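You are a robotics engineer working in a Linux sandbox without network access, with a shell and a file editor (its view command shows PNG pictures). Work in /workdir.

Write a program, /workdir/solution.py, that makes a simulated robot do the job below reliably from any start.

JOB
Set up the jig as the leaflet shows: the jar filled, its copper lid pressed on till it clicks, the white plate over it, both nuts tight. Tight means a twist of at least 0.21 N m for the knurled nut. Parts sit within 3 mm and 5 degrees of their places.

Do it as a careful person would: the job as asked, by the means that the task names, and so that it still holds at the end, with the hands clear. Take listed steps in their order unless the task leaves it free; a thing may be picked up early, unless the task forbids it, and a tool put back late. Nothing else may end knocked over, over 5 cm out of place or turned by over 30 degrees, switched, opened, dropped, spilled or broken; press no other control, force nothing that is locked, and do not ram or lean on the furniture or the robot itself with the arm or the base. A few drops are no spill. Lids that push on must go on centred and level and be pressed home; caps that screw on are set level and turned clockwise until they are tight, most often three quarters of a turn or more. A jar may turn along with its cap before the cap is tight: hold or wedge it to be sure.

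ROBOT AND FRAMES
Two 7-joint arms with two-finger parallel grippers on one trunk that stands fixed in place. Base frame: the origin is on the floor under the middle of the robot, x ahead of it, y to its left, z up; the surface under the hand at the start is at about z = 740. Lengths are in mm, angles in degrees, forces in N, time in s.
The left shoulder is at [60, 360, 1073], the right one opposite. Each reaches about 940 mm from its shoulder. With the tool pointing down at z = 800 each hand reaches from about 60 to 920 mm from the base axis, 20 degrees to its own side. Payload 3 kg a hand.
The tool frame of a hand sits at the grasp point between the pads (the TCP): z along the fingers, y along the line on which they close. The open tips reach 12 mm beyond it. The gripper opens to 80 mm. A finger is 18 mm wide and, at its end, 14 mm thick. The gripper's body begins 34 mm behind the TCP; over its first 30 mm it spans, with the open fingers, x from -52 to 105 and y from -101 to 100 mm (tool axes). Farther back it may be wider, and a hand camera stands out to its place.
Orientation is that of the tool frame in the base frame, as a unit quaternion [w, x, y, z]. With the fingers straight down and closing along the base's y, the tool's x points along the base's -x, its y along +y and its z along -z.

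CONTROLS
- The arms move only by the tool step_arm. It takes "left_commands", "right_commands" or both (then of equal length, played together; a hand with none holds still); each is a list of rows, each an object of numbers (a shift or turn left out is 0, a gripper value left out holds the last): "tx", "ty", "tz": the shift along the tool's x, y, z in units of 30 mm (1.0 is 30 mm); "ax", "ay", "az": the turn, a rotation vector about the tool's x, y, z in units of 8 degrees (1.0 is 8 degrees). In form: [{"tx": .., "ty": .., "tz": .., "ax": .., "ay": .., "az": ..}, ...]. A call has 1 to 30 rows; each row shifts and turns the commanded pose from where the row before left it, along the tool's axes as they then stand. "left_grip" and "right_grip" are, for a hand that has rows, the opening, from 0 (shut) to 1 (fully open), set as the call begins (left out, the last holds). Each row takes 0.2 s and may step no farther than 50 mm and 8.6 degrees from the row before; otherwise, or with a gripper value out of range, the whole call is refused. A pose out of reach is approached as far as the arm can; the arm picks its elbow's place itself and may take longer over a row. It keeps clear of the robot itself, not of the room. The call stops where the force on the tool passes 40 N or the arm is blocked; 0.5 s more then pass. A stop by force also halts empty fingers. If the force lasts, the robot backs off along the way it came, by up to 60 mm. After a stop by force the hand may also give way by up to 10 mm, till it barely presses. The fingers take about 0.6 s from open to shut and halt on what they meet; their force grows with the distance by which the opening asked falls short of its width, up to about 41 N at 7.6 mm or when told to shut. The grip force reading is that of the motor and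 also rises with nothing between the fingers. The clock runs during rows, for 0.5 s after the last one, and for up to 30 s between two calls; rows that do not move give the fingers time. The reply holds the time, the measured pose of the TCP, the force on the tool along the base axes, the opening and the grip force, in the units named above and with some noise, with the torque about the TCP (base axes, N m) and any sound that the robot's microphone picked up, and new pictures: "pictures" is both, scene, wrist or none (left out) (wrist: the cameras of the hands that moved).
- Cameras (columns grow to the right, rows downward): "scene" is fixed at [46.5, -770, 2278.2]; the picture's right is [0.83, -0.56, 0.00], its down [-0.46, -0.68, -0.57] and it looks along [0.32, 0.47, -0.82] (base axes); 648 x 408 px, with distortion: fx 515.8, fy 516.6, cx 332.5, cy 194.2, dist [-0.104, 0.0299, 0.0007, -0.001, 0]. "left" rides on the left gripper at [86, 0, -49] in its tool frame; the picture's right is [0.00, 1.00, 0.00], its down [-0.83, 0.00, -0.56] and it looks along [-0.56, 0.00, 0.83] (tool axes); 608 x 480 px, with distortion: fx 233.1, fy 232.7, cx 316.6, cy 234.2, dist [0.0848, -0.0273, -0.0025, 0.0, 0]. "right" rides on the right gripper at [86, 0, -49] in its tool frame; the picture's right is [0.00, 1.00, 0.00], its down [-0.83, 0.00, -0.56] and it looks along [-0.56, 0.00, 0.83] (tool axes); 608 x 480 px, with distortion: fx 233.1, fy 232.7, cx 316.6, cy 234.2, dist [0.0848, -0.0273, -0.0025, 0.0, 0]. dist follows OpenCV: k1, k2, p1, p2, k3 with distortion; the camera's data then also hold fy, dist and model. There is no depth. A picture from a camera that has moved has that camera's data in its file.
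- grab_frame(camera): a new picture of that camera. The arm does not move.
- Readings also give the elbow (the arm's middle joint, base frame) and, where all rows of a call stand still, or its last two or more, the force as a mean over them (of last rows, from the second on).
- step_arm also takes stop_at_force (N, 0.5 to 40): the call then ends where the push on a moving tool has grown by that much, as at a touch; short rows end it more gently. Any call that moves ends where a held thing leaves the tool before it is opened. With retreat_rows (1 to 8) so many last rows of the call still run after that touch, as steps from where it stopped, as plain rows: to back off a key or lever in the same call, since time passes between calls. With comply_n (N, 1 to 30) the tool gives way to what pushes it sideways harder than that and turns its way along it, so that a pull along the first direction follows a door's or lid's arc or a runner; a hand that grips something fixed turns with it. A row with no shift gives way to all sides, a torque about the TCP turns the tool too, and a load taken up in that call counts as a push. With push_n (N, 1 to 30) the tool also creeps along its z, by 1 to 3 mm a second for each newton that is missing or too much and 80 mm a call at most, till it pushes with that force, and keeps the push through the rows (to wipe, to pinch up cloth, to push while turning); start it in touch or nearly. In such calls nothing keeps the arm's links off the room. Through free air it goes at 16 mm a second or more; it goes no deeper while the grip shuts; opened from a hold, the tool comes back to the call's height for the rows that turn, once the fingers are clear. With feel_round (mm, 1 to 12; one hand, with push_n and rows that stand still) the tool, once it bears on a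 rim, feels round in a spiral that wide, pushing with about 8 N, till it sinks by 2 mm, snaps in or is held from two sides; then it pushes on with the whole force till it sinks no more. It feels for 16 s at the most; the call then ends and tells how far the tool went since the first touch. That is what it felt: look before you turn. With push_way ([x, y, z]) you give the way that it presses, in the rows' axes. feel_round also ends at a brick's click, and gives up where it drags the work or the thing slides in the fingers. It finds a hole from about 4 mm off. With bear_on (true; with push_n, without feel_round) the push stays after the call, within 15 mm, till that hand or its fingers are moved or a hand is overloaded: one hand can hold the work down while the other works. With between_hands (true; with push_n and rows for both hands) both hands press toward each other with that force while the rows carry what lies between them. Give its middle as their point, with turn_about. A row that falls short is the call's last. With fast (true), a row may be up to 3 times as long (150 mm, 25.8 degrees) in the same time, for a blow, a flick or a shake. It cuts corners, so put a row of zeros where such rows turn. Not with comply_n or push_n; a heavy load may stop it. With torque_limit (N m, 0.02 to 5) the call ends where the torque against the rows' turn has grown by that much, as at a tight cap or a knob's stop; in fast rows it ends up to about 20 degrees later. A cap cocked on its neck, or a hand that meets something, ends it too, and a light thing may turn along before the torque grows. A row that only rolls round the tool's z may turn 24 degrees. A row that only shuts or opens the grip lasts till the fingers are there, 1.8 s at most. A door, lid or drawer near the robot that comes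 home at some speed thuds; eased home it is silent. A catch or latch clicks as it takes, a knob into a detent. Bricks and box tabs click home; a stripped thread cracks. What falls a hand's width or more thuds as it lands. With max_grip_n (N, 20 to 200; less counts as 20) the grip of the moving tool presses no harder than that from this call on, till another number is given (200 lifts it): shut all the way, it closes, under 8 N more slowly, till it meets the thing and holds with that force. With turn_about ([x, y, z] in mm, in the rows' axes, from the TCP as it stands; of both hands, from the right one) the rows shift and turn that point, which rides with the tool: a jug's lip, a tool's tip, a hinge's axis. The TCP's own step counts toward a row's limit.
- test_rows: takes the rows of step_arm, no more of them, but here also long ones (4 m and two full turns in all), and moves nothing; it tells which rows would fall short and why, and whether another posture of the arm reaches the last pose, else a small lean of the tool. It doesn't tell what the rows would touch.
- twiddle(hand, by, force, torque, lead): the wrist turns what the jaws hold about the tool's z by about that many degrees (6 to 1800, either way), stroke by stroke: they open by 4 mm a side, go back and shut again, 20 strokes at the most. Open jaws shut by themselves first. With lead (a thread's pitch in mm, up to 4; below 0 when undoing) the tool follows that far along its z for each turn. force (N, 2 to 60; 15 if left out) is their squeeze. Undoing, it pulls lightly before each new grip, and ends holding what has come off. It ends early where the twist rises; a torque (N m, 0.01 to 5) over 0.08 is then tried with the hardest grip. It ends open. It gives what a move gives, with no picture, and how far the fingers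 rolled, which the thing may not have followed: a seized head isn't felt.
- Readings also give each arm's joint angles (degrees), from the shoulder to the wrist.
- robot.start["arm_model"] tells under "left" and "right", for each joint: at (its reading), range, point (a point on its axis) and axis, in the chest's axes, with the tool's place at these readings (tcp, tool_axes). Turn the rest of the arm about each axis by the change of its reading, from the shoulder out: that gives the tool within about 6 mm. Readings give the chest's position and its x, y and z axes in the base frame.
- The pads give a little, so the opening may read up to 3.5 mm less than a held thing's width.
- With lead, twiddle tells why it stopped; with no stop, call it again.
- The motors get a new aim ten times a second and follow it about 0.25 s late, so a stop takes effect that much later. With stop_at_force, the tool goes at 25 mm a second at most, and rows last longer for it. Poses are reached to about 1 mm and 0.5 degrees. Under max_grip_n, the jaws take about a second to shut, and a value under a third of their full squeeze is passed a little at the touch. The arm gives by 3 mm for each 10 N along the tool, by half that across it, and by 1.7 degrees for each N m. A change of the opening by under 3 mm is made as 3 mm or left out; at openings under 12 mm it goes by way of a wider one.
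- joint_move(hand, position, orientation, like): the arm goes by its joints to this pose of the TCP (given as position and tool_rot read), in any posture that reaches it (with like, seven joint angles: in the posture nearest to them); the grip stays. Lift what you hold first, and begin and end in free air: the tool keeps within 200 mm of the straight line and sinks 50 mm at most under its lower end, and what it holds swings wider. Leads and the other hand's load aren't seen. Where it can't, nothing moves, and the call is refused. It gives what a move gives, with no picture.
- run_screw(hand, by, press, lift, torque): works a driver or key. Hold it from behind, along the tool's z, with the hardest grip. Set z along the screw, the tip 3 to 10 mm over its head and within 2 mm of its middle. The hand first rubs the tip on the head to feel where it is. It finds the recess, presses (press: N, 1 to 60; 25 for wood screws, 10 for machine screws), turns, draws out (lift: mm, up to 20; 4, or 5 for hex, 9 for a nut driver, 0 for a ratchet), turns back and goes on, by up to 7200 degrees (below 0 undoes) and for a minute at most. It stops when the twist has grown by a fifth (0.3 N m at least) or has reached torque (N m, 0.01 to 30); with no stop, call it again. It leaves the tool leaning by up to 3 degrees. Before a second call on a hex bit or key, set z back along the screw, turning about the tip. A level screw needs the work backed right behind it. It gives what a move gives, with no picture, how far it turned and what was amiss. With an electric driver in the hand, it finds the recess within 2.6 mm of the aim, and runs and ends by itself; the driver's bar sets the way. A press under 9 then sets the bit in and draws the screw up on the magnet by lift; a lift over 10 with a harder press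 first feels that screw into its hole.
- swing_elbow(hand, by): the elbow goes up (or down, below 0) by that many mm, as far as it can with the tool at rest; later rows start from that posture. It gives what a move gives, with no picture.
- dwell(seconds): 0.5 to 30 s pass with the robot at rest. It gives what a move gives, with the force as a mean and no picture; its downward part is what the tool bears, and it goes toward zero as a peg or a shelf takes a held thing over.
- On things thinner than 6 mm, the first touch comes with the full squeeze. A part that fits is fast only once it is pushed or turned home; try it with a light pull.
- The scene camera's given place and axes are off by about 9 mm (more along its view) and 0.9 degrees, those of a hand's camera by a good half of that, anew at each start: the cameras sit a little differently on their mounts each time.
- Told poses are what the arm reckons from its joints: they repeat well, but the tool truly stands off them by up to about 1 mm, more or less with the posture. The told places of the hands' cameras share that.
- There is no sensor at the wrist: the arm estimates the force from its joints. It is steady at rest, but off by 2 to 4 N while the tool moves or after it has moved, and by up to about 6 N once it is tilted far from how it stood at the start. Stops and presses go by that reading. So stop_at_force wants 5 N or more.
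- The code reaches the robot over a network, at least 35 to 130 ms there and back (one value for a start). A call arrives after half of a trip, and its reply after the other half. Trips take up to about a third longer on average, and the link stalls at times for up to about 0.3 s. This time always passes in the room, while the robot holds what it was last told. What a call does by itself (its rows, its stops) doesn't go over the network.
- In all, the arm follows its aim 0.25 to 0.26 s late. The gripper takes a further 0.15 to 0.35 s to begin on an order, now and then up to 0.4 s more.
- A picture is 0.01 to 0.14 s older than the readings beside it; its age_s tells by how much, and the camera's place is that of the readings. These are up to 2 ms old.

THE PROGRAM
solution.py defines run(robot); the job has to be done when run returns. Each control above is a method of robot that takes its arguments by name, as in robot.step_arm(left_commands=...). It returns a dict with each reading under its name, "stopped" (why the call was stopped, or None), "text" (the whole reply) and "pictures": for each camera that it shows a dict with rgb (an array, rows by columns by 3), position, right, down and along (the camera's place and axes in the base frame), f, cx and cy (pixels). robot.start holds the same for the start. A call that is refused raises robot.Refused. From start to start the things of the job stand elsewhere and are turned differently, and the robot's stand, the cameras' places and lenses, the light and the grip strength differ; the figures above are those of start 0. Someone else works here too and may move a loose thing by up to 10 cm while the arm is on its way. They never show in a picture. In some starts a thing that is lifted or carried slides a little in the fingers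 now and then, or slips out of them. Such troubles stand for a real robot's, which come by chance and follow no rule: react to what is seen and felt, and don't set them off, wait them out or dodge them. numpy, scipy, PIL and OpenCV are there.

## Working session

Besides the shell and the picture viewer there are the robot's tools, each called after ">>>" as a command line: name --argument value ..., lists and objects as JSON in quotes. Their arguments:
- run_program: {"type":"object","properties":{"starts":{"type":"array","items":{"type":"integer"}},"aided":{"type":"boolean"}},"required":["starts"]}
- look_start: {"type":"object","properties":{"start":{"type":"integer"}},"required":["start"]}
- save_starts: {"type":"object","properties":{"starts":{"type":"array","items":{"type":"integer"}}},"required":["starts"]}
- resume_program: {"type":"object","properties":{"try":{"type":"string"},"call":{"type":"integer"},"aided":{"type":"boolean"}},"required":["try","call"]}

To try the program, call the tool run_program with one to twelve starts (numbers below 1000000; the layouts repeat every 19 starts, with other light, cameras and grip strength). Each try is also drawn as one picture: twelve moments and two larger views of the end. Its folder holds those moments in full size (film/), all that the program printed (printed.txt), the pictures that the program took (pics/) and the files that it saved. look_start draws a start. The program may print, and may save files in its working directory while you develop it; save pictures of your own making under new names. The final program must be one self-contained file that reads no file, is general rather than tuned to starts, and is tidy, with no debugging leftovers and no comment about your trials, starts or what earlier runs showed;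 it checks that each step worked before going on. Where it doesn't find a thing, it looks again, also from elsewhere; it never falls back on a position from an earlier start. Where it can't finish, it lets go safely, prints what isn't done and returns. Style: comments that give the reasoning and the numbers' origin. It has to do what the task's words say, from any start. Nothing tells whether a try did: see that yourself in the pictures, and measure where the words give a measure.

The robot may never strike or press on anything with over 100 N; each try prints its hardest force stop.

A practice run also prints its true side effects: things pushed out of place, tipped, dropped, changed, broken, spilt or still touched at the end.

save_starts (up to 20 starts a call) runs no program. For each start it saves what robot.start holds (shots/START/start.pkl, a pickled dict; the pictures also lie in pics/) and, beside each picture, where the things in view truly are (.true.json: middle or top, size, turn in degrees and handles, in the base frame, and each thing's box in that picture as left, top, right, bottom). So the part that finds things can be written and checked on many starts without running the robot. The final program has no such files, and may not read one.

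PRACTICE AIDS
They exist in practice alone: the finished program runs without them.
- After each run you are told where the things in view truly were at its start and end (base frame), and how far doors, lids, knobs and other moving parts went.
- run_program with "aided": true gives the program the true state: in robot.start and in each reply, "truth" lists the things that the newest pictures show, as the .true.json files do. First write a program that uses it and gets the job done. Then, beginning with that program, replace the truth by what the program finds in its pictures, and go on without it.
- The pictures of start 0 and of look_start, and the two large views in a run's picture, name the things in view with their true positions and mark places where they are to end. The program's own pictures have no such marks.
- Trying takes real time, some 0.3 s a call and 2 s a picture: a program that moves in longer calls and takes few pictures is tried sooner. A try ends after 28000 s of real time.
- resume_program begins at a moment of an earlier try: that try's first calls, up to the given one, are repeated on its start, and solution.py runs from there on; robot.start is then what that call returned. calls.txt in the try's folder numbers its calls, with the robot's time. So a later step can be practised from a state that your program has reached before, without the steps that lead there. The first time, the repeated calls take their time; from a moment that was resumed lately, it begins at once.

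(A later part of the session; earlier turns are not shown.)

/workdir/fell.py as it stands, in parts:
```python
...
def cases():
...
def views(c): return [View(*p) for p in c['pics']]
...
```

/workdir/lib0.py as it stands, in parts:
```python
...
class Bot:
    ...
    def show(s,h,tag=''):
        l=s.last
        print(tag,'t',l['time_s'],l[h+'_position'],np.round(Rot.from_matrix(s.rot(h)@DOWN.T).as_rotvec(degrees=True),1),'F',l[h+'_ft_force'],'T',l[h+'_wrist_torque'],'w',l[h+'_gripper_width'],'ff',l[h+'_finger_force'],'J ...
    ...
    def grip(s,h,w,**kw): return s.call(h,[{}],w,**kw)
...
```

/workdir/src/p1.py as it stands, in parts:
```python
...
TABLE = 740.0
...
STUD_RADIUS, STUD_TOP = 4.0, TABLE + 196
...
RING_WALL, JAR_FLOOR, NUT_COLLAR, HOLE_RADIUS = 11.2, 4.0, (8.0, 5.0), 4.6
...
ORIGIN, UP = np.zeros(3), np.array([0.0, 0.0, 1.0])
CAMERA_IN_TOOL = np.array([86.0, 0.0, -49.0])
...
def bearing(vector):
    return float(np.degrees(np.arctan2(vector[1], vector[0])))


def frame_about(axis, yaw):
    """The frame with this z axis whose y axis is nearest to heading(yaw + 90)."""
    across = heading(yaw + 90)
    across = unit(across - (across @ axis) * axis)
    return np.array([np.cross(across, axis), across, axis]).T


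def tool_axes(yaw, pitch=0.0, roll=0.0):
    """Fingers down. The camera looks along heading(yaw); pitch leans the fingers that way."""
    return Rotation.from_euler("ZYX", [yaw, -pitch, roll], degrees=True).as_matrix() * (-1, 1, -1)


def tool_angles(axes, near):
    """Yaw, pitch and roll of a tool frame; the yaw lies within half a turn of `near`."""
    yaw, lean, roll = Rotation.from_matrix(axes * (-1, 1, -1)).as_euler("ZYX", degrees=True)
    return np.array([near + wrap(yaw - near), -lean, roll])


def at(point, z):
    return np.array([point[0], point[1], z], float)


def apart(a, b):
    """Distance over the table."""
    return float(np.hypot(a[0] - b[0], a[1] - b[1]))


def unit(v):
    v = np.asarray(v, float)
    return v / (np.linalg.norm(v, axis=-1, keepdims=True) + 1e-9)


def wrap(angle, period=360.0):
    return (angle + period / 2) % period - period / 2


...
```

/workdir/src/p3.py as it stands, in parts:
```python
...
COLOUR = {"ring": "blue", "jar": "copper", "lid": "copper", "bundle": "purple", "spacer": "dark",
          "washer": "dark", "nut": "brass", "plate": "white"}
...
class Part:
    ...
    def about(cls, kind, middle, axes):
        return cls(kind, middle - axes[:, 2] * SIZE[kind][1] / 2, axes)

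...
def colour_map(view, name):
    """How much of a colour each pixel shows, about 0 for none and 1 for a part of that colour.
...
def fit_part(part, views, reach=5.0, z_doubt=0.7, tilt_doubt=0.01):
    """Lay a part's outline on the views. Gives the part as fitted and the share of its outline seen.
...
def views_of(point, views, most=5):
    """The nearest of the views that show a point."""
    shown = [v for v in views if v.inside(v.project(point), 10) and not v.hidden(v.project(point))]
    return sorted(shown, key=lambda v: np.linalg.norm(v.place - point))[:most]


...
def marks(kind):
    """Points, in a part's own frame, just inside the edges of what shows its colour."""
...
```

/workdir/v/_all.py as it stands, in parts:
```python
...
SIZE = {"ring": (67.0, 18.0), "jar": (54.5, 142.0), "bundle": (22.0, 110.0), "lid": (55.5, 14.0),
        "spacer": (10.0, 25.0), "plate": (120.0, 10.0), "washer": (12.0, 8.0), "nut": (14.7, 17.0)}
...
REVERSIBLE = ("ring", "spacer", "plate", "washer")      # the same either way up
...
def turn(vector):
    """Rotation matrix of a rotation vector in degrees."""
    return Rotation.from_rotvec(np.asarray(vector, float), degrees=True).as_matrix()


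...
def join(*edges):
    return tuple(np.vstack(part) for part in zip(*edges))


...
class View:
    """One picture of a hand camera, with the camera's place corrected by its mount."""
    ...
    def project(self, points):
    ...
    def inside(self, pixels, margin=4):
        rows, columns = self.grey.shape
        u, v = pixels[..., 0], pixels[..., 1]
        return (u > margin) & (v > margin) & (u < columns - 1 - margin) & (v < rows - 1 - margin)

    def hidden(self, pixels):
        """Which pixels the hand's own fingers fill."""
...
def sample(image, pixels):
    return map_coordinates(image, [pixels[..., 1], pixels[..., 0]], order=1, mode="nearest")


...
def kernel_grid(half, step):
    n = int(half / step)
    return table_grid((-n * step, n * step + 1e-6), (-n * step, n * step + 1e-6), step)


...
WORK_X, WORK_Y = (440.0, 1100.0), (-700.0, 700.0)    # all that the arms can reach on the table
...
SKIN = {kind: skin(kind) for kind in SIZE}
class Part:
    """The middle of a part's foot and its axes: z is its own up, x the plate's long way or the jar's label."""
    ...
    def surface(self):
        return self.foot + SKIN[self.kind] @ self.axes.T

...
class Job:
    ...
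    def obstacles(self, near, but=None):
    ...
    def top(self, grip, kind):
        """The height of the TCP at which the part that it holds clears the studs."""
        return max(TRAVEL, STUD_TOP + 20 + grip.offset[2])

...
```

View /workdir/v/a.png

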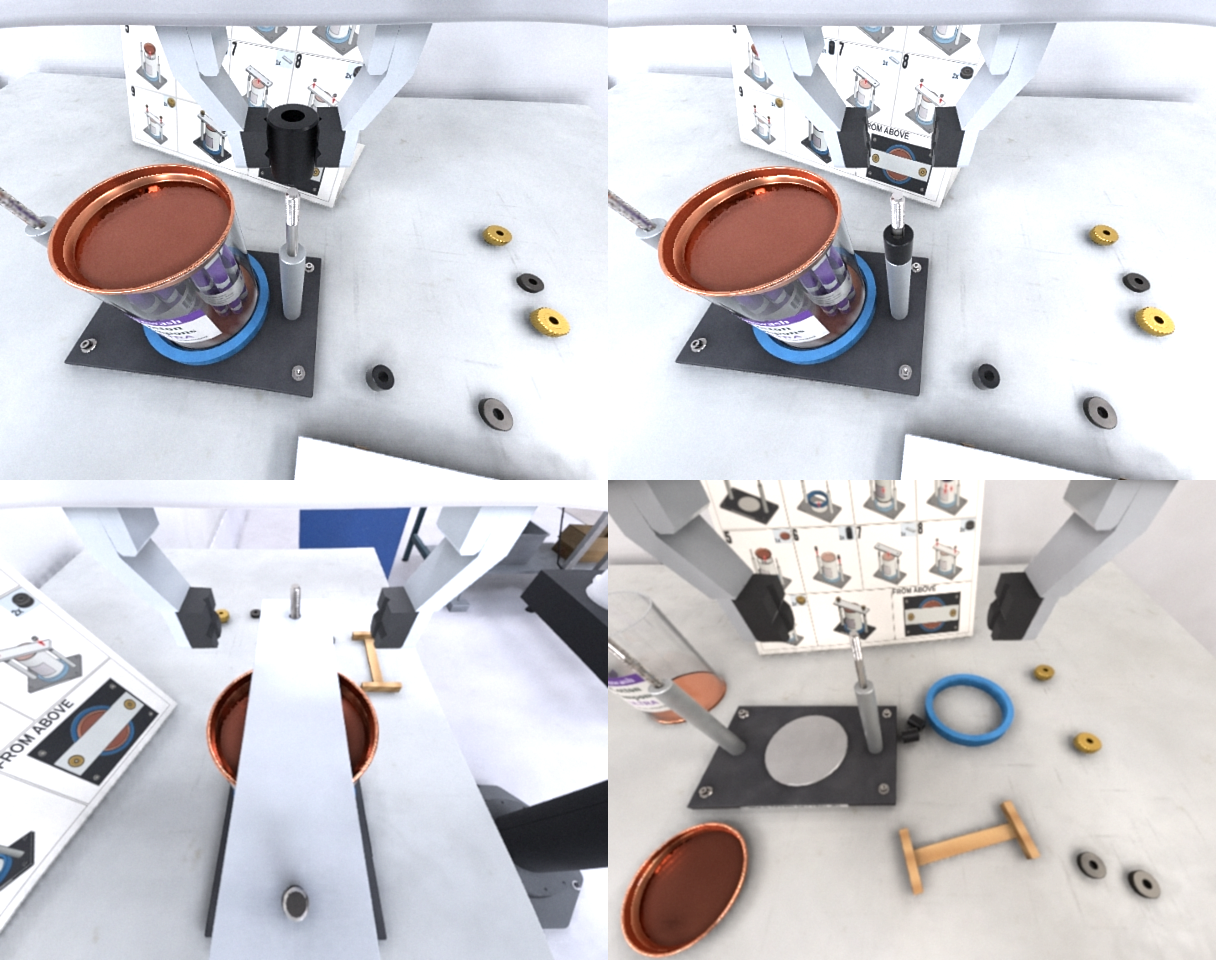

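```bash
cd /workdir; cat > src/p4.py <<'E'


# ---------------------------------------------------------------------------
# The arms
# ---------------------------------------------------------------------------
TIP = 12.0                      # the finger tips reach this far past the TCP
TRAVEL = STUD_TOP + 35          # at this height of the TCP an empty, upright hand clears the studs
ROW_MM, ROW_DEGREES = 36.0, 7.0     # a row may be 50 mm and 8.6 degrees at the most
STILL = [{}]


class Arm:
    """One arm. step_arm's rows are relative, so the pose last asked for is kept here."""

    def __init__(self, robot, name):
        self.robot, self.name, self.side = robot, name, 1 if name == "left" else -1
        self.shoulder = np.array([60.0, 360.0 * self.side, 1073.0])
        self.mid_yaw = -60.0 * self.side    # the last joint turns 140 degrees either way from here
        self.mount, self.jig, self.camera_offsets = np.zeros(6), None, []
        self.read(robot.start)
        self.anchor()

    def read(self, reply):
        w, x, y, z = reply[self.name + "_tool_rot"]
        self.axes = Rotation.from_quat([x, y, z, w]).as_matrix()
        self.position = np.array(reply[self.name + "_position"], float)
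        self.force = np.array(reply[self.name + "_ft_force"], float)
        self.torque = np.array(reply[self.name + "_wrist_torque"], float)
        self.width = reply[self.name + "_gripper_width"]
        self.stopped, self.text = reply.get("stopped") or "", reply.get("text", "")

    def anchor(self):
        """Take the measured pose as the one asked for: so it is after a stop or a felt move."""
        self.aim, self.angles = self.position.copy(), tool_angles(self.axes, self.mid_yaw)

    def play(self, rows, opening=None, **options):
        options[self.name + "_commands"] = rows
        if opening is not None:
            options[self.name + "_grip"] = float(np.clip(opening / 80, 0, 1))
        self.read(self.robot.step_arm(**options))

    def follow(self, points, angles, opening=None, **options):
        """One row for each of these poses. Gives False if something stopped the arm on its way.

        The yaw is never wrapped, so that the wrist stays within its range.
        """
        start, frames, rows = self.aim, tool_axes(*np.vstack([self.angles, angles]).T), []
        for axes, following, way in zip(frames, frames[1:], np.diff(np.vstack([start, points]), axis=0)):
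            twist = Rotation.from_matrix(axes.T @ following).as_rotvec(degrees=True)
            rows.append(dict(zip(("tx", "ty", "tz", "ax", "ay", "az"), map(float, [*axes.T @ way / 30, *twist / 8]))))
        for first in range(0, len(rows), 30):
            self.play(rows[first:first + 30], opening, **options)
            if "as much as was asked" in self.stopped:
                # After a touch the aim lies on the line, as far as the tool got.
                way = unit(points[-1] - start)
                self.aim = start + way * ((self.position - start) @ way)
                return False
            if self.stopped or "out of reach" in self.text:
                self.anchor()
                return False
        self.aim, self.angles = np.array(points[-1], float), np.array(angles[-1], float)
        return True

    def move(self, position, angles=None, step=ROW_MM, **options):
        """A straight line, bent toward the shoulder where it leaves the arm's reach."""
        angles = self.angles if angles is None else angles
        n = int(max(np.linalg.norm(position - self.aim) / step, np.linalg.norm(angles - self.angles) / ROW_DEGREES)) + 1
        points, angles = np.linspace(self.aim, position, n + 1)[1:], np.linspace(self.angles, angles, n + 1)[1:]
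        for i in range(n - 1):
            points[i] = self.within_reach(points[i], tool_axes(*angles[i]), 4)
        return self.follow(points, angles, **options)

    def settle(self, position, angles, within=0.3):
        """A short move in free air; then take out what it missed by (friction leaves up to 1 mm)."""
        for attempt in range(4):
            skew = np.degrees(Rotation.from_matrix(self.axes.T @ tool_axes(*angles)).magnitude())
            if apart(self.position, position) < within and abs(self.position[2] - position[2]) < 1.5 and skew < 0.6:
                break
            if attempt:
                self.anchor()
            if not self.move(position, angles, step=15):
                break

    def lower(self, z, force=7.0):
        """Go straight down to z, unless something is touched first. Gives True at a touch."""
        return not self.move(at(self.aim, z), step=4.5, stop_at_force=force)

    def rise(self, z, step=ROW_MM):
        if self.aim[2] < z - 0.5:
            self.move(at(self.aim, z), step=step)

    def jaws(self, opening, force=200.0):
        self.play(STILL, opening, max_grip_n=force)

    def press(self, force, rows, **options):
        """Push straight down, however the tool leans."""
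        self.play(STILL * rows, push_n=force, push_way=list(map(float, -UP @ self.axes)), **options)
        self.anchor()

    def look(self):
        """A picture. Its told place is off the told TCP by a steady 1 to 2 mm, which is taken out."""
        picture = self.robot.grab_frame(camera=self.name)["pictures"][self.name]
        self.camera_offsets.append(picture["position"] - self.position - self.axes @ CAMERA_IN_TOOL)
        place = picture["position"] - np.median(self.camera_offsets, 0)
        return View(dict(picture, position=place), self.mount, self.width)

    def spare_reach(self, position, axes):
        """How far the arm is from being stretched out.

        By the robot's arm_model the last joint lies 207 mm behind the TCP and 88 mm to the side
        of the wrist, and the wrist gets at most 719 mm from the shoulder.
        """
        z = axes[..., 2]
        d = position - 207 * z - self.shoulder
        along = np.sum(d * z, -1, keepdims=True)
        return 719 - np.hypot(np.linalg.norm(d - along * z, axis=-1) - 88, along[..., 0])

    def within_reach(self, position, axes, spare):
        position = np.array(position, float)
        while self.spare_reach(position, axes) < spare and apart(position, self.shoulder) > 100:
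            position -= 2 * unit(at(position - self.shoulder, 0))
        return position

    def yaws(self, step, through=0.0):
        """The yaws that the wrist can take, in steps that pass through a given one."""
        yaws = through + step * np.arange(-np.ceil(540 / step), np.ceil(540 / step))
        return yaws[abs(yaws - self.mid_yaw) < 138]

    def awkwardness(self, position, axes, yaw, opening, obstacles, least_gap=1.0):
        """The cost of coming straight down to a pose; infinite if that cannot be."""
        swing = abs(yaw - self.mid_yaw)
        spare = self.spare_reach(np.array([position, at(position, max(position[2], TRAVEL + 20))]), axes).min()
        if spare < 5 or swing > 138:
            return np.inf
        fingers, body = clearances(position, axes, opening, obstacles)
        if fingers < least_gap or body < 4:
            return np.inf
        return (max(10 / max(fingers, 1) - 1, 0) + max(18 / (body - 2) - 1, 0) + max(30 / spare - 1, 0)
                + (swing / 110) ** 4 + 0.001 * abs(yaw))


# The hand behind the fingers as boxes in the tool frame (low and high corner).
HAND = np.array([[[-26, -101, -175], [26, 101, -35]],       # body
                 [[-56, -18, -88], [-25, 18, -40]],         # block opposite the camera
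                 [[25, -20, -120], [110, 20, -46]],         # camera and its bracket
                 [[-48, -48, -280], [48, 48, -105]],        # flange
                 [[-110, -110, -290], [110, 110, -150]]])   # wrist, however it stands


def hang(axes):
    """How far the finger tips, and the rest of the hand, hang under the TCP."""
    return (-TIP * axes[2, 2] + 9.5 * abs(axes[2, 0]),
            -np.minimum(HAND[:, 0] * axes[2], HAND[:, 1] * axes[2]).sum(1).min())


def outside_by(gaps):
    """Signed distance from a box, given how far a point lies outside it along each axis."""
    return np.linalg.norm(np.maximum(gaps, 0), axis=-1) + np.minimum(gaps.max(-1), 0)


def clearances(position, axes, opening, obstacles):
    """The gaps from the fingers, and from the rest of the hand, to the obstacles or the table."""
    tips, lowest = position[2] - np.array(hang(axes))
    tips -= (opening / 2 + 14.5) * abs(axes[2, 1])
    if tips < TABLE or lowest < TABLE:
        return -1, -1
    local = (obstacles[obstacles[:, 2] > lowest - 18] - position) @ axes
    body = outside_by(np.maximum(HAND[:, 0, None] - local, local - HAND[:, 1, None])).min(initial=50)
    # What lies lower than the tips is not in the fingers' way. A finger is 14.5 mm
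    # thick at its end and slants outward to 26 mm at its root.
    local = (obstacles[obstacles[:, 2] > tips - 0.5] - position) @ axes
    x, y, z = abs(local[:, 0]), abs(local[:, 1]) - opening / 2, local[:, 2]
    across = np.maximum(-y, y - np.interp(z, (-21, -4), (26, 14.5)))
    fingers = outside_by(np.c_[x - np.interp(z, (-21, -19), (11, 9)), across, np.maximum(z - TIP, -40 - z)])
    return fingers.min(initial=50), min(body, lowest - TABLE)


def hand_points(opening):
    """Points some 20 mm apart on the fingers and on the front faces of the hand's boxes."""
    points = [[(x, side * (opening / 2 + y), z) for x in (-9, 9) for side in (1, -1) for y, z in ((0, TIP), (14, TIP), (26, -21))]]
    for low, high in HAND:
        xs, ys = (np.linspace(a, b, int((b - a) / 22) + 2) for a, b in zip(low[:2], high[:2]))
        points.append([(x, y, high[2]) for x in xs for y in ys])
        points.append([(x, y, max(low[2], high[2] - 40)) for x in xs[[0, -1]] for y in ys])
    return np.vstack(points)


# ---------------------------------------------------------------------------
# Grips
# ---------------------------------------------------------------------------
# Near the table the camera allows a lean of 28 degrees one way, the block opposite it 45 the other.
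PITCHES = (0, 10, -10, 18, -18, 25, -25, 28, -32, -40, -44, -52)
# The jaws' opening while they hold each part; the pads give about a millimetre.
HELD_WIDTH = {"ring": 11.2, "jar": 1.6, "bundle": 42.0, "lid": 71.2, "spacer": 19.0,
              "plate": 57.6, "washer": 23.2, "nut": 28.8}
# The opening on the way to a part, and the one that lets it go.
OPENINGS = {"ring": (28, 24), "jar": (24, 16), "bundle": (62, 48), "lid": (50, 50), "spacer": (32, 27),
            "plate": (80, 68), "washer": (36, 31), "nut": (42, 37)}


class Grip:
    """How a part is held: the TCP and the tool's axes in the part's frame, spun so that the jaws close along y."""

    def __init__(self, arm, kind, yaw, lean, offset):
        self.arm, self.kind, self.yaw, self.lean = arm, kind, yaw, lean
        self.offset, self.stance = np.array(offset, float), tool_axes(0, lean)
        self.opening, self.release = OPENINGS[kind]

    def pose(self, foot, yaw, axis=UP):
        """The TCP and the tool's axes that put the part there."""
        frame = frame_about(axis, yaw)
        return foot + frame @ self.offset, frame @ self.stance

    def on(self, part):
        """The TCP and the tool's angles that take the part."""
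        position, axes = self.pose(part.foot, self.yaw, part.axis)
        return position, tool_angles(axes, self.yaw)

    def held(self):
        """The part as the hand should now be holding it."""
        frame = self.arm.axes @ self.stance.T
        return Part(self.kind, self.arm.position - frame @ self.offset, frame)


def grips_on(part, arm):
    """All ways in which an arm might take a part as it lies."""
    kind, lowest = part.kind, part.surface()[:, 2].min()
    if kind == "plate":
        yaws = arm.yaws(180, part.yaw)
    else:
        yaws = arm.yaws(7.5 if abs(part.axis[2]) > 0.8 else 180, bearing(part.axis) if part.tilt > 3 else 0)
    for pitch, yaw in itertools.product(PITCHES, yaws):
        frame = frame_about(part.axis, yaw)
        lean = wrap(pitch + np.degrees(np.arctan2(-frame[2, 0], frame[2, 2])))
        if abs(frame[2, 1]) > 0.4 or (abs(lean) > 46 and kind in ("ring", "jar", "lid", "plate")):
            continue
        low = max(hang(tool_axes(0, lean))[0], TIP) + 0.8       # the tips just clear the part's foot
        if kind == "ring":          # by its wall, high enough for the inner finger to clear the disc
            offsets = [(0, side * (part.radius - RING_WALL / 2), low + 5) for side in (1, -1)]
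        elif kind == "jar":         # too wide for the jaws: by its rim
            offsets = [(0, side * (part.radius - 1), part.height - 8) for side in (1, -1)]
        elif kind == "lid":         # from inside, as fingers outside would meet the jar
            offsets = [(0, 0, low + 2.5)]
        elif kind == "plate":
            offsets = [(0, 0, z) for z in (low - 1.8, low + 1)]
        elif kind == "bundle" and part.tilt < 20:   # by its very top, which ends 28 mm under the jar's rim
            offsets = [(x - 7 * np.sin(np.radians(lean)), 0, part.height + 1) for x in (-4, 4)]
        else:                       # on its axis, and higher where the tips would meet what it lies on
            height = {"bundle": 98, "spacer": 19 if part.tilt < 20 else 14, "washer": 4, "nut": 14.8 if part.tilt < 20 else 11}[kind]
            lift = lowest + max(hang(tool_axes(0, pitch))[0], TIP) + 0.8 - (part.foot + height * part.axis)[2]
            offsets = [height * UP + max(lift, 0) * frame[2]]
        for offset in offsets:
            yield Grip(arm, kind, yaw, lean, offset)


def low_way(grip, goal, angles, cloud, risk):
    """Rows that carry a held part to a pose, round things rather than over them, so that a fall is short.

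    The way is a Bezier curve, found by random search, that keeps 12 mm from all in the cloud.
    risk(points) weighs a fall there. Gives the TCP's places and the tool's angles.
    """
    arm, cell, margin = grip.arm, 4.0, 12.0
    corner = np.array([WORK_X[0], WORK_Y[0]]) - 200
    heights = np.full((int(np.ptp(WORK_X) / cell) + 100, int(np.ptp(WORK_Y) / cell) + 100), TABLE, np.float32)

    def cells(points):
        return tuple(np.clip((points[..., i] - corner[i]) / cell, 0, heights.shape[i] - 1).astype(int) for i in (0, 1))

    np.maximum.at(heights, cells(cloud), cloud[:, 2])
    heights = cv2.dilate(heights, (np.linalg.norm(kernel_grid(margin, cell), axis=-1) <= margin + 1).astype(np.uint8))

    t = np.linspace(0, 1, 70)[:, None]
    turns = arm.angles + (angles - arm.angles) * np.interp(t, (0.05, 0.6), (0, 1))
    frames = tool_axes(*turns.T)
    part = (SKIN[grip.kind] - grip.offset) @ grip.stance
    part = part[np.unique(np.round(part * (1, 1, 0.3) / 7), axis=0, return_index=True)[1]]
    part = np.vstack([part, ((SKIN[grip.kind][SKIN[grip.kind][:, 2] == 0] - grip.offset) @ grip.stance)[::2]])
    body = np.vstack([hand_points(HELD_WIDTH[grip.kind]), part]) @ frames.transpose(0, 2, 1)
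    foot = frames @ (-grip.offset @ grip.stance)

    def way(via):
        flat = (1 - t) ** 3 * arm.aim[:2] + 3 * t * (1 - t) * ((1 - t) * via[0] + t * via[1]) + t ** 3 * goal[:2]
        least = np.max(heights[cells(flat[:, None] + body[..., :2])] - body[..., 2], 1) + margin
        least[[0, -1]] = np.maximum(least[[0, -1]], (arm.aim[2] + margin, goal[2]))
        gone = np.r_[0, np.cumsum(np.linalg.norm(np.diff(flat, axis=0), axis=1))]
        points = np.c_[flat, np.max(least - 4 * abs(gone - gone[:, None]), 1)]      # slopes of 4 to 1 at most
        return np.vstack([arm.aim, points, goal])

    def cost(via):
        points = way(via)
        under = np.vstack([foot[:1], foot]) + (points[1:] + points[:-1])[:-1] / 2
        under = np.vstack([under, goal + foot[-1]])
        lengths = np.linalg.norm(np.diff(points, axis=0), axis=1)
        overreach = np.maximum(5 - arm.spare_reach(points[1:-1], frames), 0)
        return lengths @ (1 + risk(under) * (under[:, 2] - TABLE) / 30) + 200 * overreach.sum()

    via, rng = np.linspace(arm.aim[:2], goal[:2], 4)[1:3], np.random.default_rng(0)
    for spread in (200, 140, 90, 50, 25):
        via = min([via, *(via + rng.normal(0, spread, (30, 2, 2)))], key=cost)
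    return in_rows(way(via), np.vstack([arm.angles, turns, angles]))


def in_rows(points, angles):
    """The fewest rows, each of the length that a row may have, that stay within 3 mm of a way."""
    fine = np.linspace(0, len(points) - 1, 12 * len(points) - 11)
    points, angles = (np.array([np.interp(fine, range(len(a)), c) for c in a.T]).T for a in (points, angles))
    kept = [0]
    for i in range(1, len(points)):
        chord, between = points[i] - points[kept[-1]], points[kept[-1]:i] - points[kept[-1]]
        if i > kept[-1] + 1 and (np.linalg.norm(chord) > ROW_MM or np.linalg.norm(angles[i] - angles[kept[-1]]) > ROW_DEGREES
                                 or np.linalg.norm(np.cross(between, unit(chord)), axis=1).max() > 3):
            kept.append(i - 1)
    kept = kept[1:] + [len(points) - 1]
    return points[kept], angles[kept]
E
python - <<'E'
p=open('/workdir/src/p1.py').read()
p=p.replace('''    return Rotation.from_euler("ZYX", [yaw, -pitch, roll], degrees=True).as_matrix() * (-1, 1, -1)''','''    angles = np.stack(np.broadcast_arrays(yaw, -pitch, roll), -1)
    return Rotation.from_euler("ZYX", angles, degrees=True).as_matrix() * (-1, 1, -1)''')
open('/workdir/src/p1.py','w').write(p)
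E
python - <<'E'
import numpy as np
from scipy.spatial.transform import Rotation
E
grep -n "twiddle" -r /workdir/runs/*/printed.txt | head -5; ls /workdir/runs | tr '\n' ' '
```

```text
002_start5 003_start0 004_start0 005_start0 006_start0 007_start0 008_start0 009_start0 010_start0 011_start0 012_start1 012_start10 012_start11 012_start12 012_start2 012_start3 012_start4 012_start5 012_start6 012_start7 012_start8 012_start9 013_start0 013_start4 014_start0 014_start4 015_start0 015_start13 015_start4 015_start7 016_start1 016_start2 016_start3 016_start4 016_start5 016_start6 017_start0 017_start13 017_start14 017_start7 018_start0 018_start1 018_start13 018_start2 018_start4 018_start7 019_start20 019_start21 019_start22 019_start23 019_start24 019_start25 019_start26 019_start27 
```

```bash
cd /workdir; cat >> src/p3.py <<'E'


# The tilts at which each part can rest on a flat top. A nut also rests on the edges of its head and collar.
RESTS = {"ring": (0,), "jar": (0, 90), "bundle": (0, 90), "lid": (0, 180), "spacer": (0, 90),
         "plate": (0,), "washer": (0, 90), "nut": (0, 43, 90, 180)}


def any_pose(guess, views, ground):
    """Fit a part that may have fallen. Gives it, and the shares of its colour and its outline that show.

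    Random guesses climb toward the pose that has most of its marks on the part's colour: one swarm
    for each way of resting on the ground(points), and a free one for a part that leans on something.
    """
    kind, rng, n = guess.kind, np.random.default_rng(0), 60
    points, size = marks(kind) - guess.height / 2 * UP, np.hypot(guess.radius, guess.height / 2)
    maps = [np.clip(colour_map(v, COLOUR[kind]), 0, 1) for v in views]

    def unpack(x):      # x: the middle, the way of the tilt, the tilt, and the plate's yaw
        return x[:, :3], Rotation.from_euler("ZYZ", np.c_[x[:, 3:5], x[:, 5] - x[:, 3]], degrees=True).as_matrix()

    def colour(x):
        middles, axes = unpack(x)
        placed, total, count = middles[:, None] + points @ axes.transpose(0, 2, 1), 0, 1e-3
        for view, image in zip(views, maps):
            pixels = view.project(placed)
            seen = view.inside(pixels) & ~view.hidden(pixels)
            total, count = total + np.sum(sample(image, pixels) * seen, 1), count + seen.sum(1)
        return total / np.maximum(count, 1.5 * len(points)) - 0.05 * np.maximum(TABLE - placed[..., 2].min(1), 0)

    fits = []
    for tilt in (*RESTS[kind], None):
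        free = tilt is None
        x = np.c_[guess.middle + rng.normal(0, size / 3, (n, 3)), rng.uniform(0, (360, 180, 360), (n, 3))]
        if free and size > 50 and guess.height < 20:       # wide, flat parts only lean a little
            x[:, 4] = rng.choice(RESTS[kind], n) + rng.normal(0, 12, n)
        if not free:
            x[:, 4], depth = tilt, -((SKIN[kind] - guess.height / 2 * UP) @ turn([0, tilt, 0])[2]).min()
        x[:, 5] *= kind == "plate"
        score, steps = np.full(n, -np.inf), np.array([size / 3] * 2 + [free * size / 3, 40, free * 20, 40 * (kind == "plate")])
        for scale in np.geomspace(1, 0.02, 90 if free else 40):
            tries = x + scale * steps * rng.normal(size=x.shape) * (rng.random(x.shape) < 0.6)
            if not free:
                tries[:, 2] = ground(tries) + depth
            new = colour(tries)
            x[new > score], score = tries[new > score], np.maximum(new, score)
            order = np.argsort(score)
            x[order[:3]], score[order[:3]] = x[order[-3:]], score[order[-3:]]
        middles, axes = unpack(x[[np.argmax(score)]])
        part, share = fit_part(Part.about(kind, middles[0], axes[0]), views, 3, *((6, 12) if free else (1, 3 if tilt % 180 else 0.01)))
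        fits.append((share + score.max() - 0.08 * free, part, score.max(), share))
    any_pose.dbg = fits
    return max(fits, key=lambda f: f[0])[1:]
E
cat > t10.py <<'E'
from fell import *
C=cases()
def ground(p):
    p=np.asarray(p); return np.where((abs(p[...,0]-740)<78)&(abs(p[...,1]-50)<125),np.where(np.hypot(p[...,0]-740,p[...,1]-50)<54,756,752.),740.)
rng=np.random.default_rng(1)
for i in (map(int,sys.argv[1:]) if len(sys.argv)>1 else range(len(C))):
    c=C[i];V=views(c);k=c['kind'];t0=time.time()
    m=at(c['c']+rng.normal(0,SIZE[k][0]/6,3),c['c'][2]+rng.normal(0,3))
    g=Part.about(k,m,np.eye(3))
    p,col,sh=any_pose(g,views_of(g.middle,V),ground)
    t=p.tilt; tt=c['tilt']
    if k in REVERSIBLE: t=min(t,180-t); tt=min(tt,180-tt)
    bad=np.linalg.norm(p.middle-c['c'])>2.5 or abs(t-tt)>5
    print(i,k,tt,'BAD' if bad else 'ok',p.middle-c['c'],round(t),'|',' '.join(f"{f[1].tilt:.0f}:{f[2]:.2f},{f[3]:.2f}" for f in any_pose.dbg),round(time.time()-t0,1))
E
python t10.py
```

```text
0 nut 151.0 BAD [-2.08 -2.19  0.54] 91 | 0:0.81,0.55 43:0.83,0.56 91:0.89,0.52 180:0.83,0.55 98:0.90,0.55 0.6
1 plate 13.0 BAD [-145.93  273.5   135.8 ] 29 | 0:0.82,0.05 29:1.00,0.00 0.3
2 nut 180.0 ok [ 0.27 -1.19  0.25] 180 | 0:0.81,0.80 42:0.84,0.51 91:0.86,0.35 180:0.84,0.87 41:0.88,0.53 0.6
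3 washer 0.0 ok [-0.07 -1.37 -0.29] 0 | 0:0.97,0.97 90:0.96,0.39 3:0.97,1.00 0.3
4 lid 0.0 BAD [3.25 1.06 6.83] 175 | 0:1.00,0.62 180:1.00,0.58 175:1.00,0.82 0.3
5 jar 90.0 BAD [ 0.37  6.53 -0.6 ] 90 | 0:0.43,0.12 90:0.86,0.18 84:0.97,0.14 0.3
6 washer 0.0 ok [-0.19  0.59 -0.21] 0 | 0:0.97,1.00 90:0.96,0.46 179:0.98,1.00 0.3
7 plate 3.0 BAD [ 0.14  0.26 -7.16] 0 | 0:0.48,0.68 42:0.71,0.00 0.3
8 nut 0.0 BAD [-0.56 -0.05  0.35] 180 | 0:0.83,0.71 42:0.87,0.45 91:0.91,0.42 180:0.85,0.77 87:0.91,0.43 0.6
9 lid 23.0 BAD [-9.09  4.57  5.89] 149 | 0:0.86,0.37 180:0.88,0.27 149:1.00,0.65 0.3
10 jar 90.0 BAD [-0.39 -2.87 -0.02] 88 | 0:0.40,0.08 88:0.86,0.25 92:0.88,0.22 0.4
11 nut 180.0 BAD [0.98 0.02 0.13] 0 | 0:0.78,0.67 41:0.83,0.57 91:0.83,0.33 180:0.80,0.63 49:0.86,0.41 0.6
12 ring 0.0 ok [-0.13  0.93  0.32] 0 | 0:0.96,0.96 0:0.96,0.96 0.3
13 washer 0.0 ok [ 0.02  0.91 -0.15] 0 | 0:0.99,1.00 90:0.94,0.46 2:1.00,1.00 0.3
14 nut 43.0 ok [-0.92 -0.83  0.44] 44 | 0:0.69,0.53 44:0.80,0.71 91:0.82,0.53 180:0.70,0.48 56:0.86,0.66 0.6
15 spacer 90.0 BAD [ 3.39  0.79 -3.33] 5 | 0:0.95,0.47 90:1.00,0.19 175:0.96,0.61 0.3
16 lid 180.0 ok [-0.18  0.87  0.32] 180 | 0:0.82,0.57 180:0.92,0.88 179:0.93,0.89 0.3
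17 nut 0.0 ok [-0.15  0.9   0.42] 0 | 0:0.87,0.87 42:0.91,0.53 91:0.93,0.40 180:0.86,0.77 36:0.93,0.56 0.6
18 ring 2.0 ok [-0.09  0.93 -0.87] 2 | 0:0.78,0.46 2:0.94,0.87 0.3
19 spacer 90.0 ok [-0.23  0.25 -0.19] 88 | 0:0.98,0.55 92:1.00,1.00 178:0.98,0.61 0.3
20 plate 0.0 ok [-0.89  0.15 -1.17] 0 | 0:0.60,0.94 25:1.00,0.00 0.2
21 washer 90.0 ok [ 1.99  1.36 -0.64] 89 | 0:0.71,0.44 91:0.94,0.95 90:0.94,0.91 0.3
22 bundle 100.0 BAD [0.39 0.82 4.12] 103 | 0:0.57,0.10 90:0.66,0.22 103:0.76,0.37 0.5
23 spacer 90.0 BAD [ 2.58  1.65 -0.54] 89 | 0:0.94,0.29 91:0.93,0.68 24:0.99,0.61 0.3
24 nut 0.0 BAD [3.54 1.62 0.01] 180 | 0:0.86,0.66 42:0.90,0.37 90:0.90,0.33 180:0.88,0.69 30:0.91,0.62 0.6
25 lid 172.0 BAD [ 2.44 -0.93 -7.31] 0 | 0:0.94,0.75 180:0.95,0.42 175:0.95,0.81 0.3
26 jar 0.0 ok [-0.88 -0.01  0.06] 0 | 0:0.88,0.77 89:0.82,0.07 49:0.92,0.09 0.4
27 nut 43.0 ok [ 0.32  1.32 -0.07] 44 | 0:0.76,0.60 44:0.82,0.67 89:0.90,0.46 180:0.78,0.52 66:0.90,0.52 0.6
28 ring 3.0 BAD [2.01 2.19 0.6 ] 0 | 0:0.97,0.57 2:0.98,0.62 0.3
29 washer 0.0 ok [-0.19 -0.09 -0.27] 0 | 0:1.00,1.00 90:0.99,0.45 1:1.00,1.00 0.3
30 ring 0.0 ok [-0.89 -0.79  1.06] 0 | 0:0.96,0.55 1:0.96,0.56 0.3
31 spacer 90.0 ok [ 0.05  0.18 -0.34] 90 | 0:0.91,0.40 90:0.99,1.00 172:0.93,0.49 0.3
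32 plate 2.0 BAD [-0.88 -0.33 -7.37] 0 | 0:0.42,0.70 43:0.78,0.00 0.2
33 nut 0.0 ok [-0.92 -0.01  0.34] 0 | 0:0.87,0.82 42:0.88,0.62 90:0.92,0.41 180:0.86,0.78 86:0.92,0.48 0.6
34 jar 90.0 BAD [-2.11 -3.26  0.4 ] 90 | 0:0.47,0.17 90:0.77,0.30 75:0.94,0.14 0.3
35 bundle 0.0 ok [-0.29 -0.06 -0.09] 0 | 0:0.69,0.47 89:0.47,0.17 8:0.73,0.44 0.5
36 jar 90.0 ok [ 1.12 -0.04 -0.07] 91 | 0:0.51,0.11 91:0.92,0.44 82:0.99,0.11 0.3
37 ring 9.0 ok [ 0.08 -1.33  0.59] 7 | 0:0.89,0.58 7:0.91,0.72 0.3
38 bundle 90.0 BAD [-1.78 -2.78  0.06] 90 | 0:0.57,0.22 90:0.77,0.53 91:0.85,0.52 0.4
39 nut 180.0 ok [-0.6  -1.4   0.08] 180 | 0:0.79,0.77 44:0.81,0.47 90:0.86,0.46 180:0.82,0.88 64:0.86,0.43 0.6
40 nut 180.0 ok [-0.78 -1.18  0.23] 180 | 0:0.82,0.73 42:0.82,0.46 90:0.89,0.34 180:0.85,0.75 89:0.89,0.30 0.6
41 spacer 90.0 BAD [ 3.09  3.28 -0.26] 89 | 0:1.00,0.03 89:1.00,0.38 94:1.00,0.28 0.3
42 washer 0.0 ok [-0.34 -1.59 -0.12] 0 | 0:0.95,0.80 90:1.00,0.55 90:1.00,0.48 0.3
43 nut 180.0 BAD [0.55 0.29 0.4 ] 0 | 0:0.76,0.61 43:0.84,0.47 89:0.79,0.32 180:0.75,0.46 44:0.85,0.48 0.4
44 spacer 0.0 BAD [ 0.78 11.37  3.82] 87 | 0:1.00,0.19 90:1.00,0.19 93:1.00,0.31 0.3
45 lid 0.0 BAD [ 1.13 -2.58 -0.21] 0 | 0:0.99,0.73 180:1.00,0.66 176:1.00,0.70 0.3
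46 nut 180.0 ok [-0.64  0.17  0.3 ] 180 | 0:0.87,0.78 43:0.89,0.41 90:0.91,0.39 180:0.89,0.79 89:0.97,0.54 0.6
47 jar 0.0 ok [-0.41 -0.36  0.59] 0 | 0:0.86,0.75 90:0.81,0.08 11:0.86,0.21 0.4
48 ring 17.0 BAD [-1.57 -0.59  1.86] 17 | 0:0.88,0.31 17:0.99,0.73 0.3
49 bundle 90.0 ok [-0.94 -0.64  1.77] 92 | 0:0.56,0.53 91:0.71,0.28 92:0.74,0.55 0.5
50 washer 0.0 ok [-0.25 -0.45 -0.24] 0 | 0:0.97,1.00 89:0.95,0.39 178:0.98,1.00 0.3
51 plate 15.0 BAD [  1.89  -1.38 -10.04] 0 | 0:0.44,0.54 46:0.87,0.00 0.2
52 bundle 90.0 BAD [21.98 37.5  33.89] 0 | 0:0.60,0.64 90:0.74,0.46 81:0.81,0.38 0.5
53 lid 0.0 ok [ 1.51  1.01 -0.46] 0 | 0:1.00,0.76 180:1.00,0.54 173:1.00,0.71 0.3
54 spacer 90.0 BAD [ 7.13 -0.69 -0.26] 90 | 0:1.00,0.21 90:1.00,0.39 96:1.00,0.25 0.3
55 jar 90.0 BAD [-20.73  15.28  -0.67] 90 | 0:0.28,0.19 90:0.82,0.31 85:0.86,0.22 0.3
56 ring 6.0 ok [0.36 0.49 0.75] 6 | 0:0.81,0.39 6:0.84,0.65 0.3
57 washer 0.0 ok [-0.39  0.38 -0.1 ] 0 | 0:0.99,1.00 90:0.97,0.37 1:0.99,1.00 0.3
58 nut 180.0 ok [-1.7  -0.27  0.42] 180 | 0:0.71,0.44 42:0.76,0.38 90:0.82,0.32 180:0.74,0.50 75:0.83,0.27 0.6
59 nut 180.0 ok [-1.11  0.83  0.21] 180 | 0:0.72,0.52 44:0.76,0.31 90:0.84,0.28 180:0.76,0.53 90:0.85,0.29 0.6
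```

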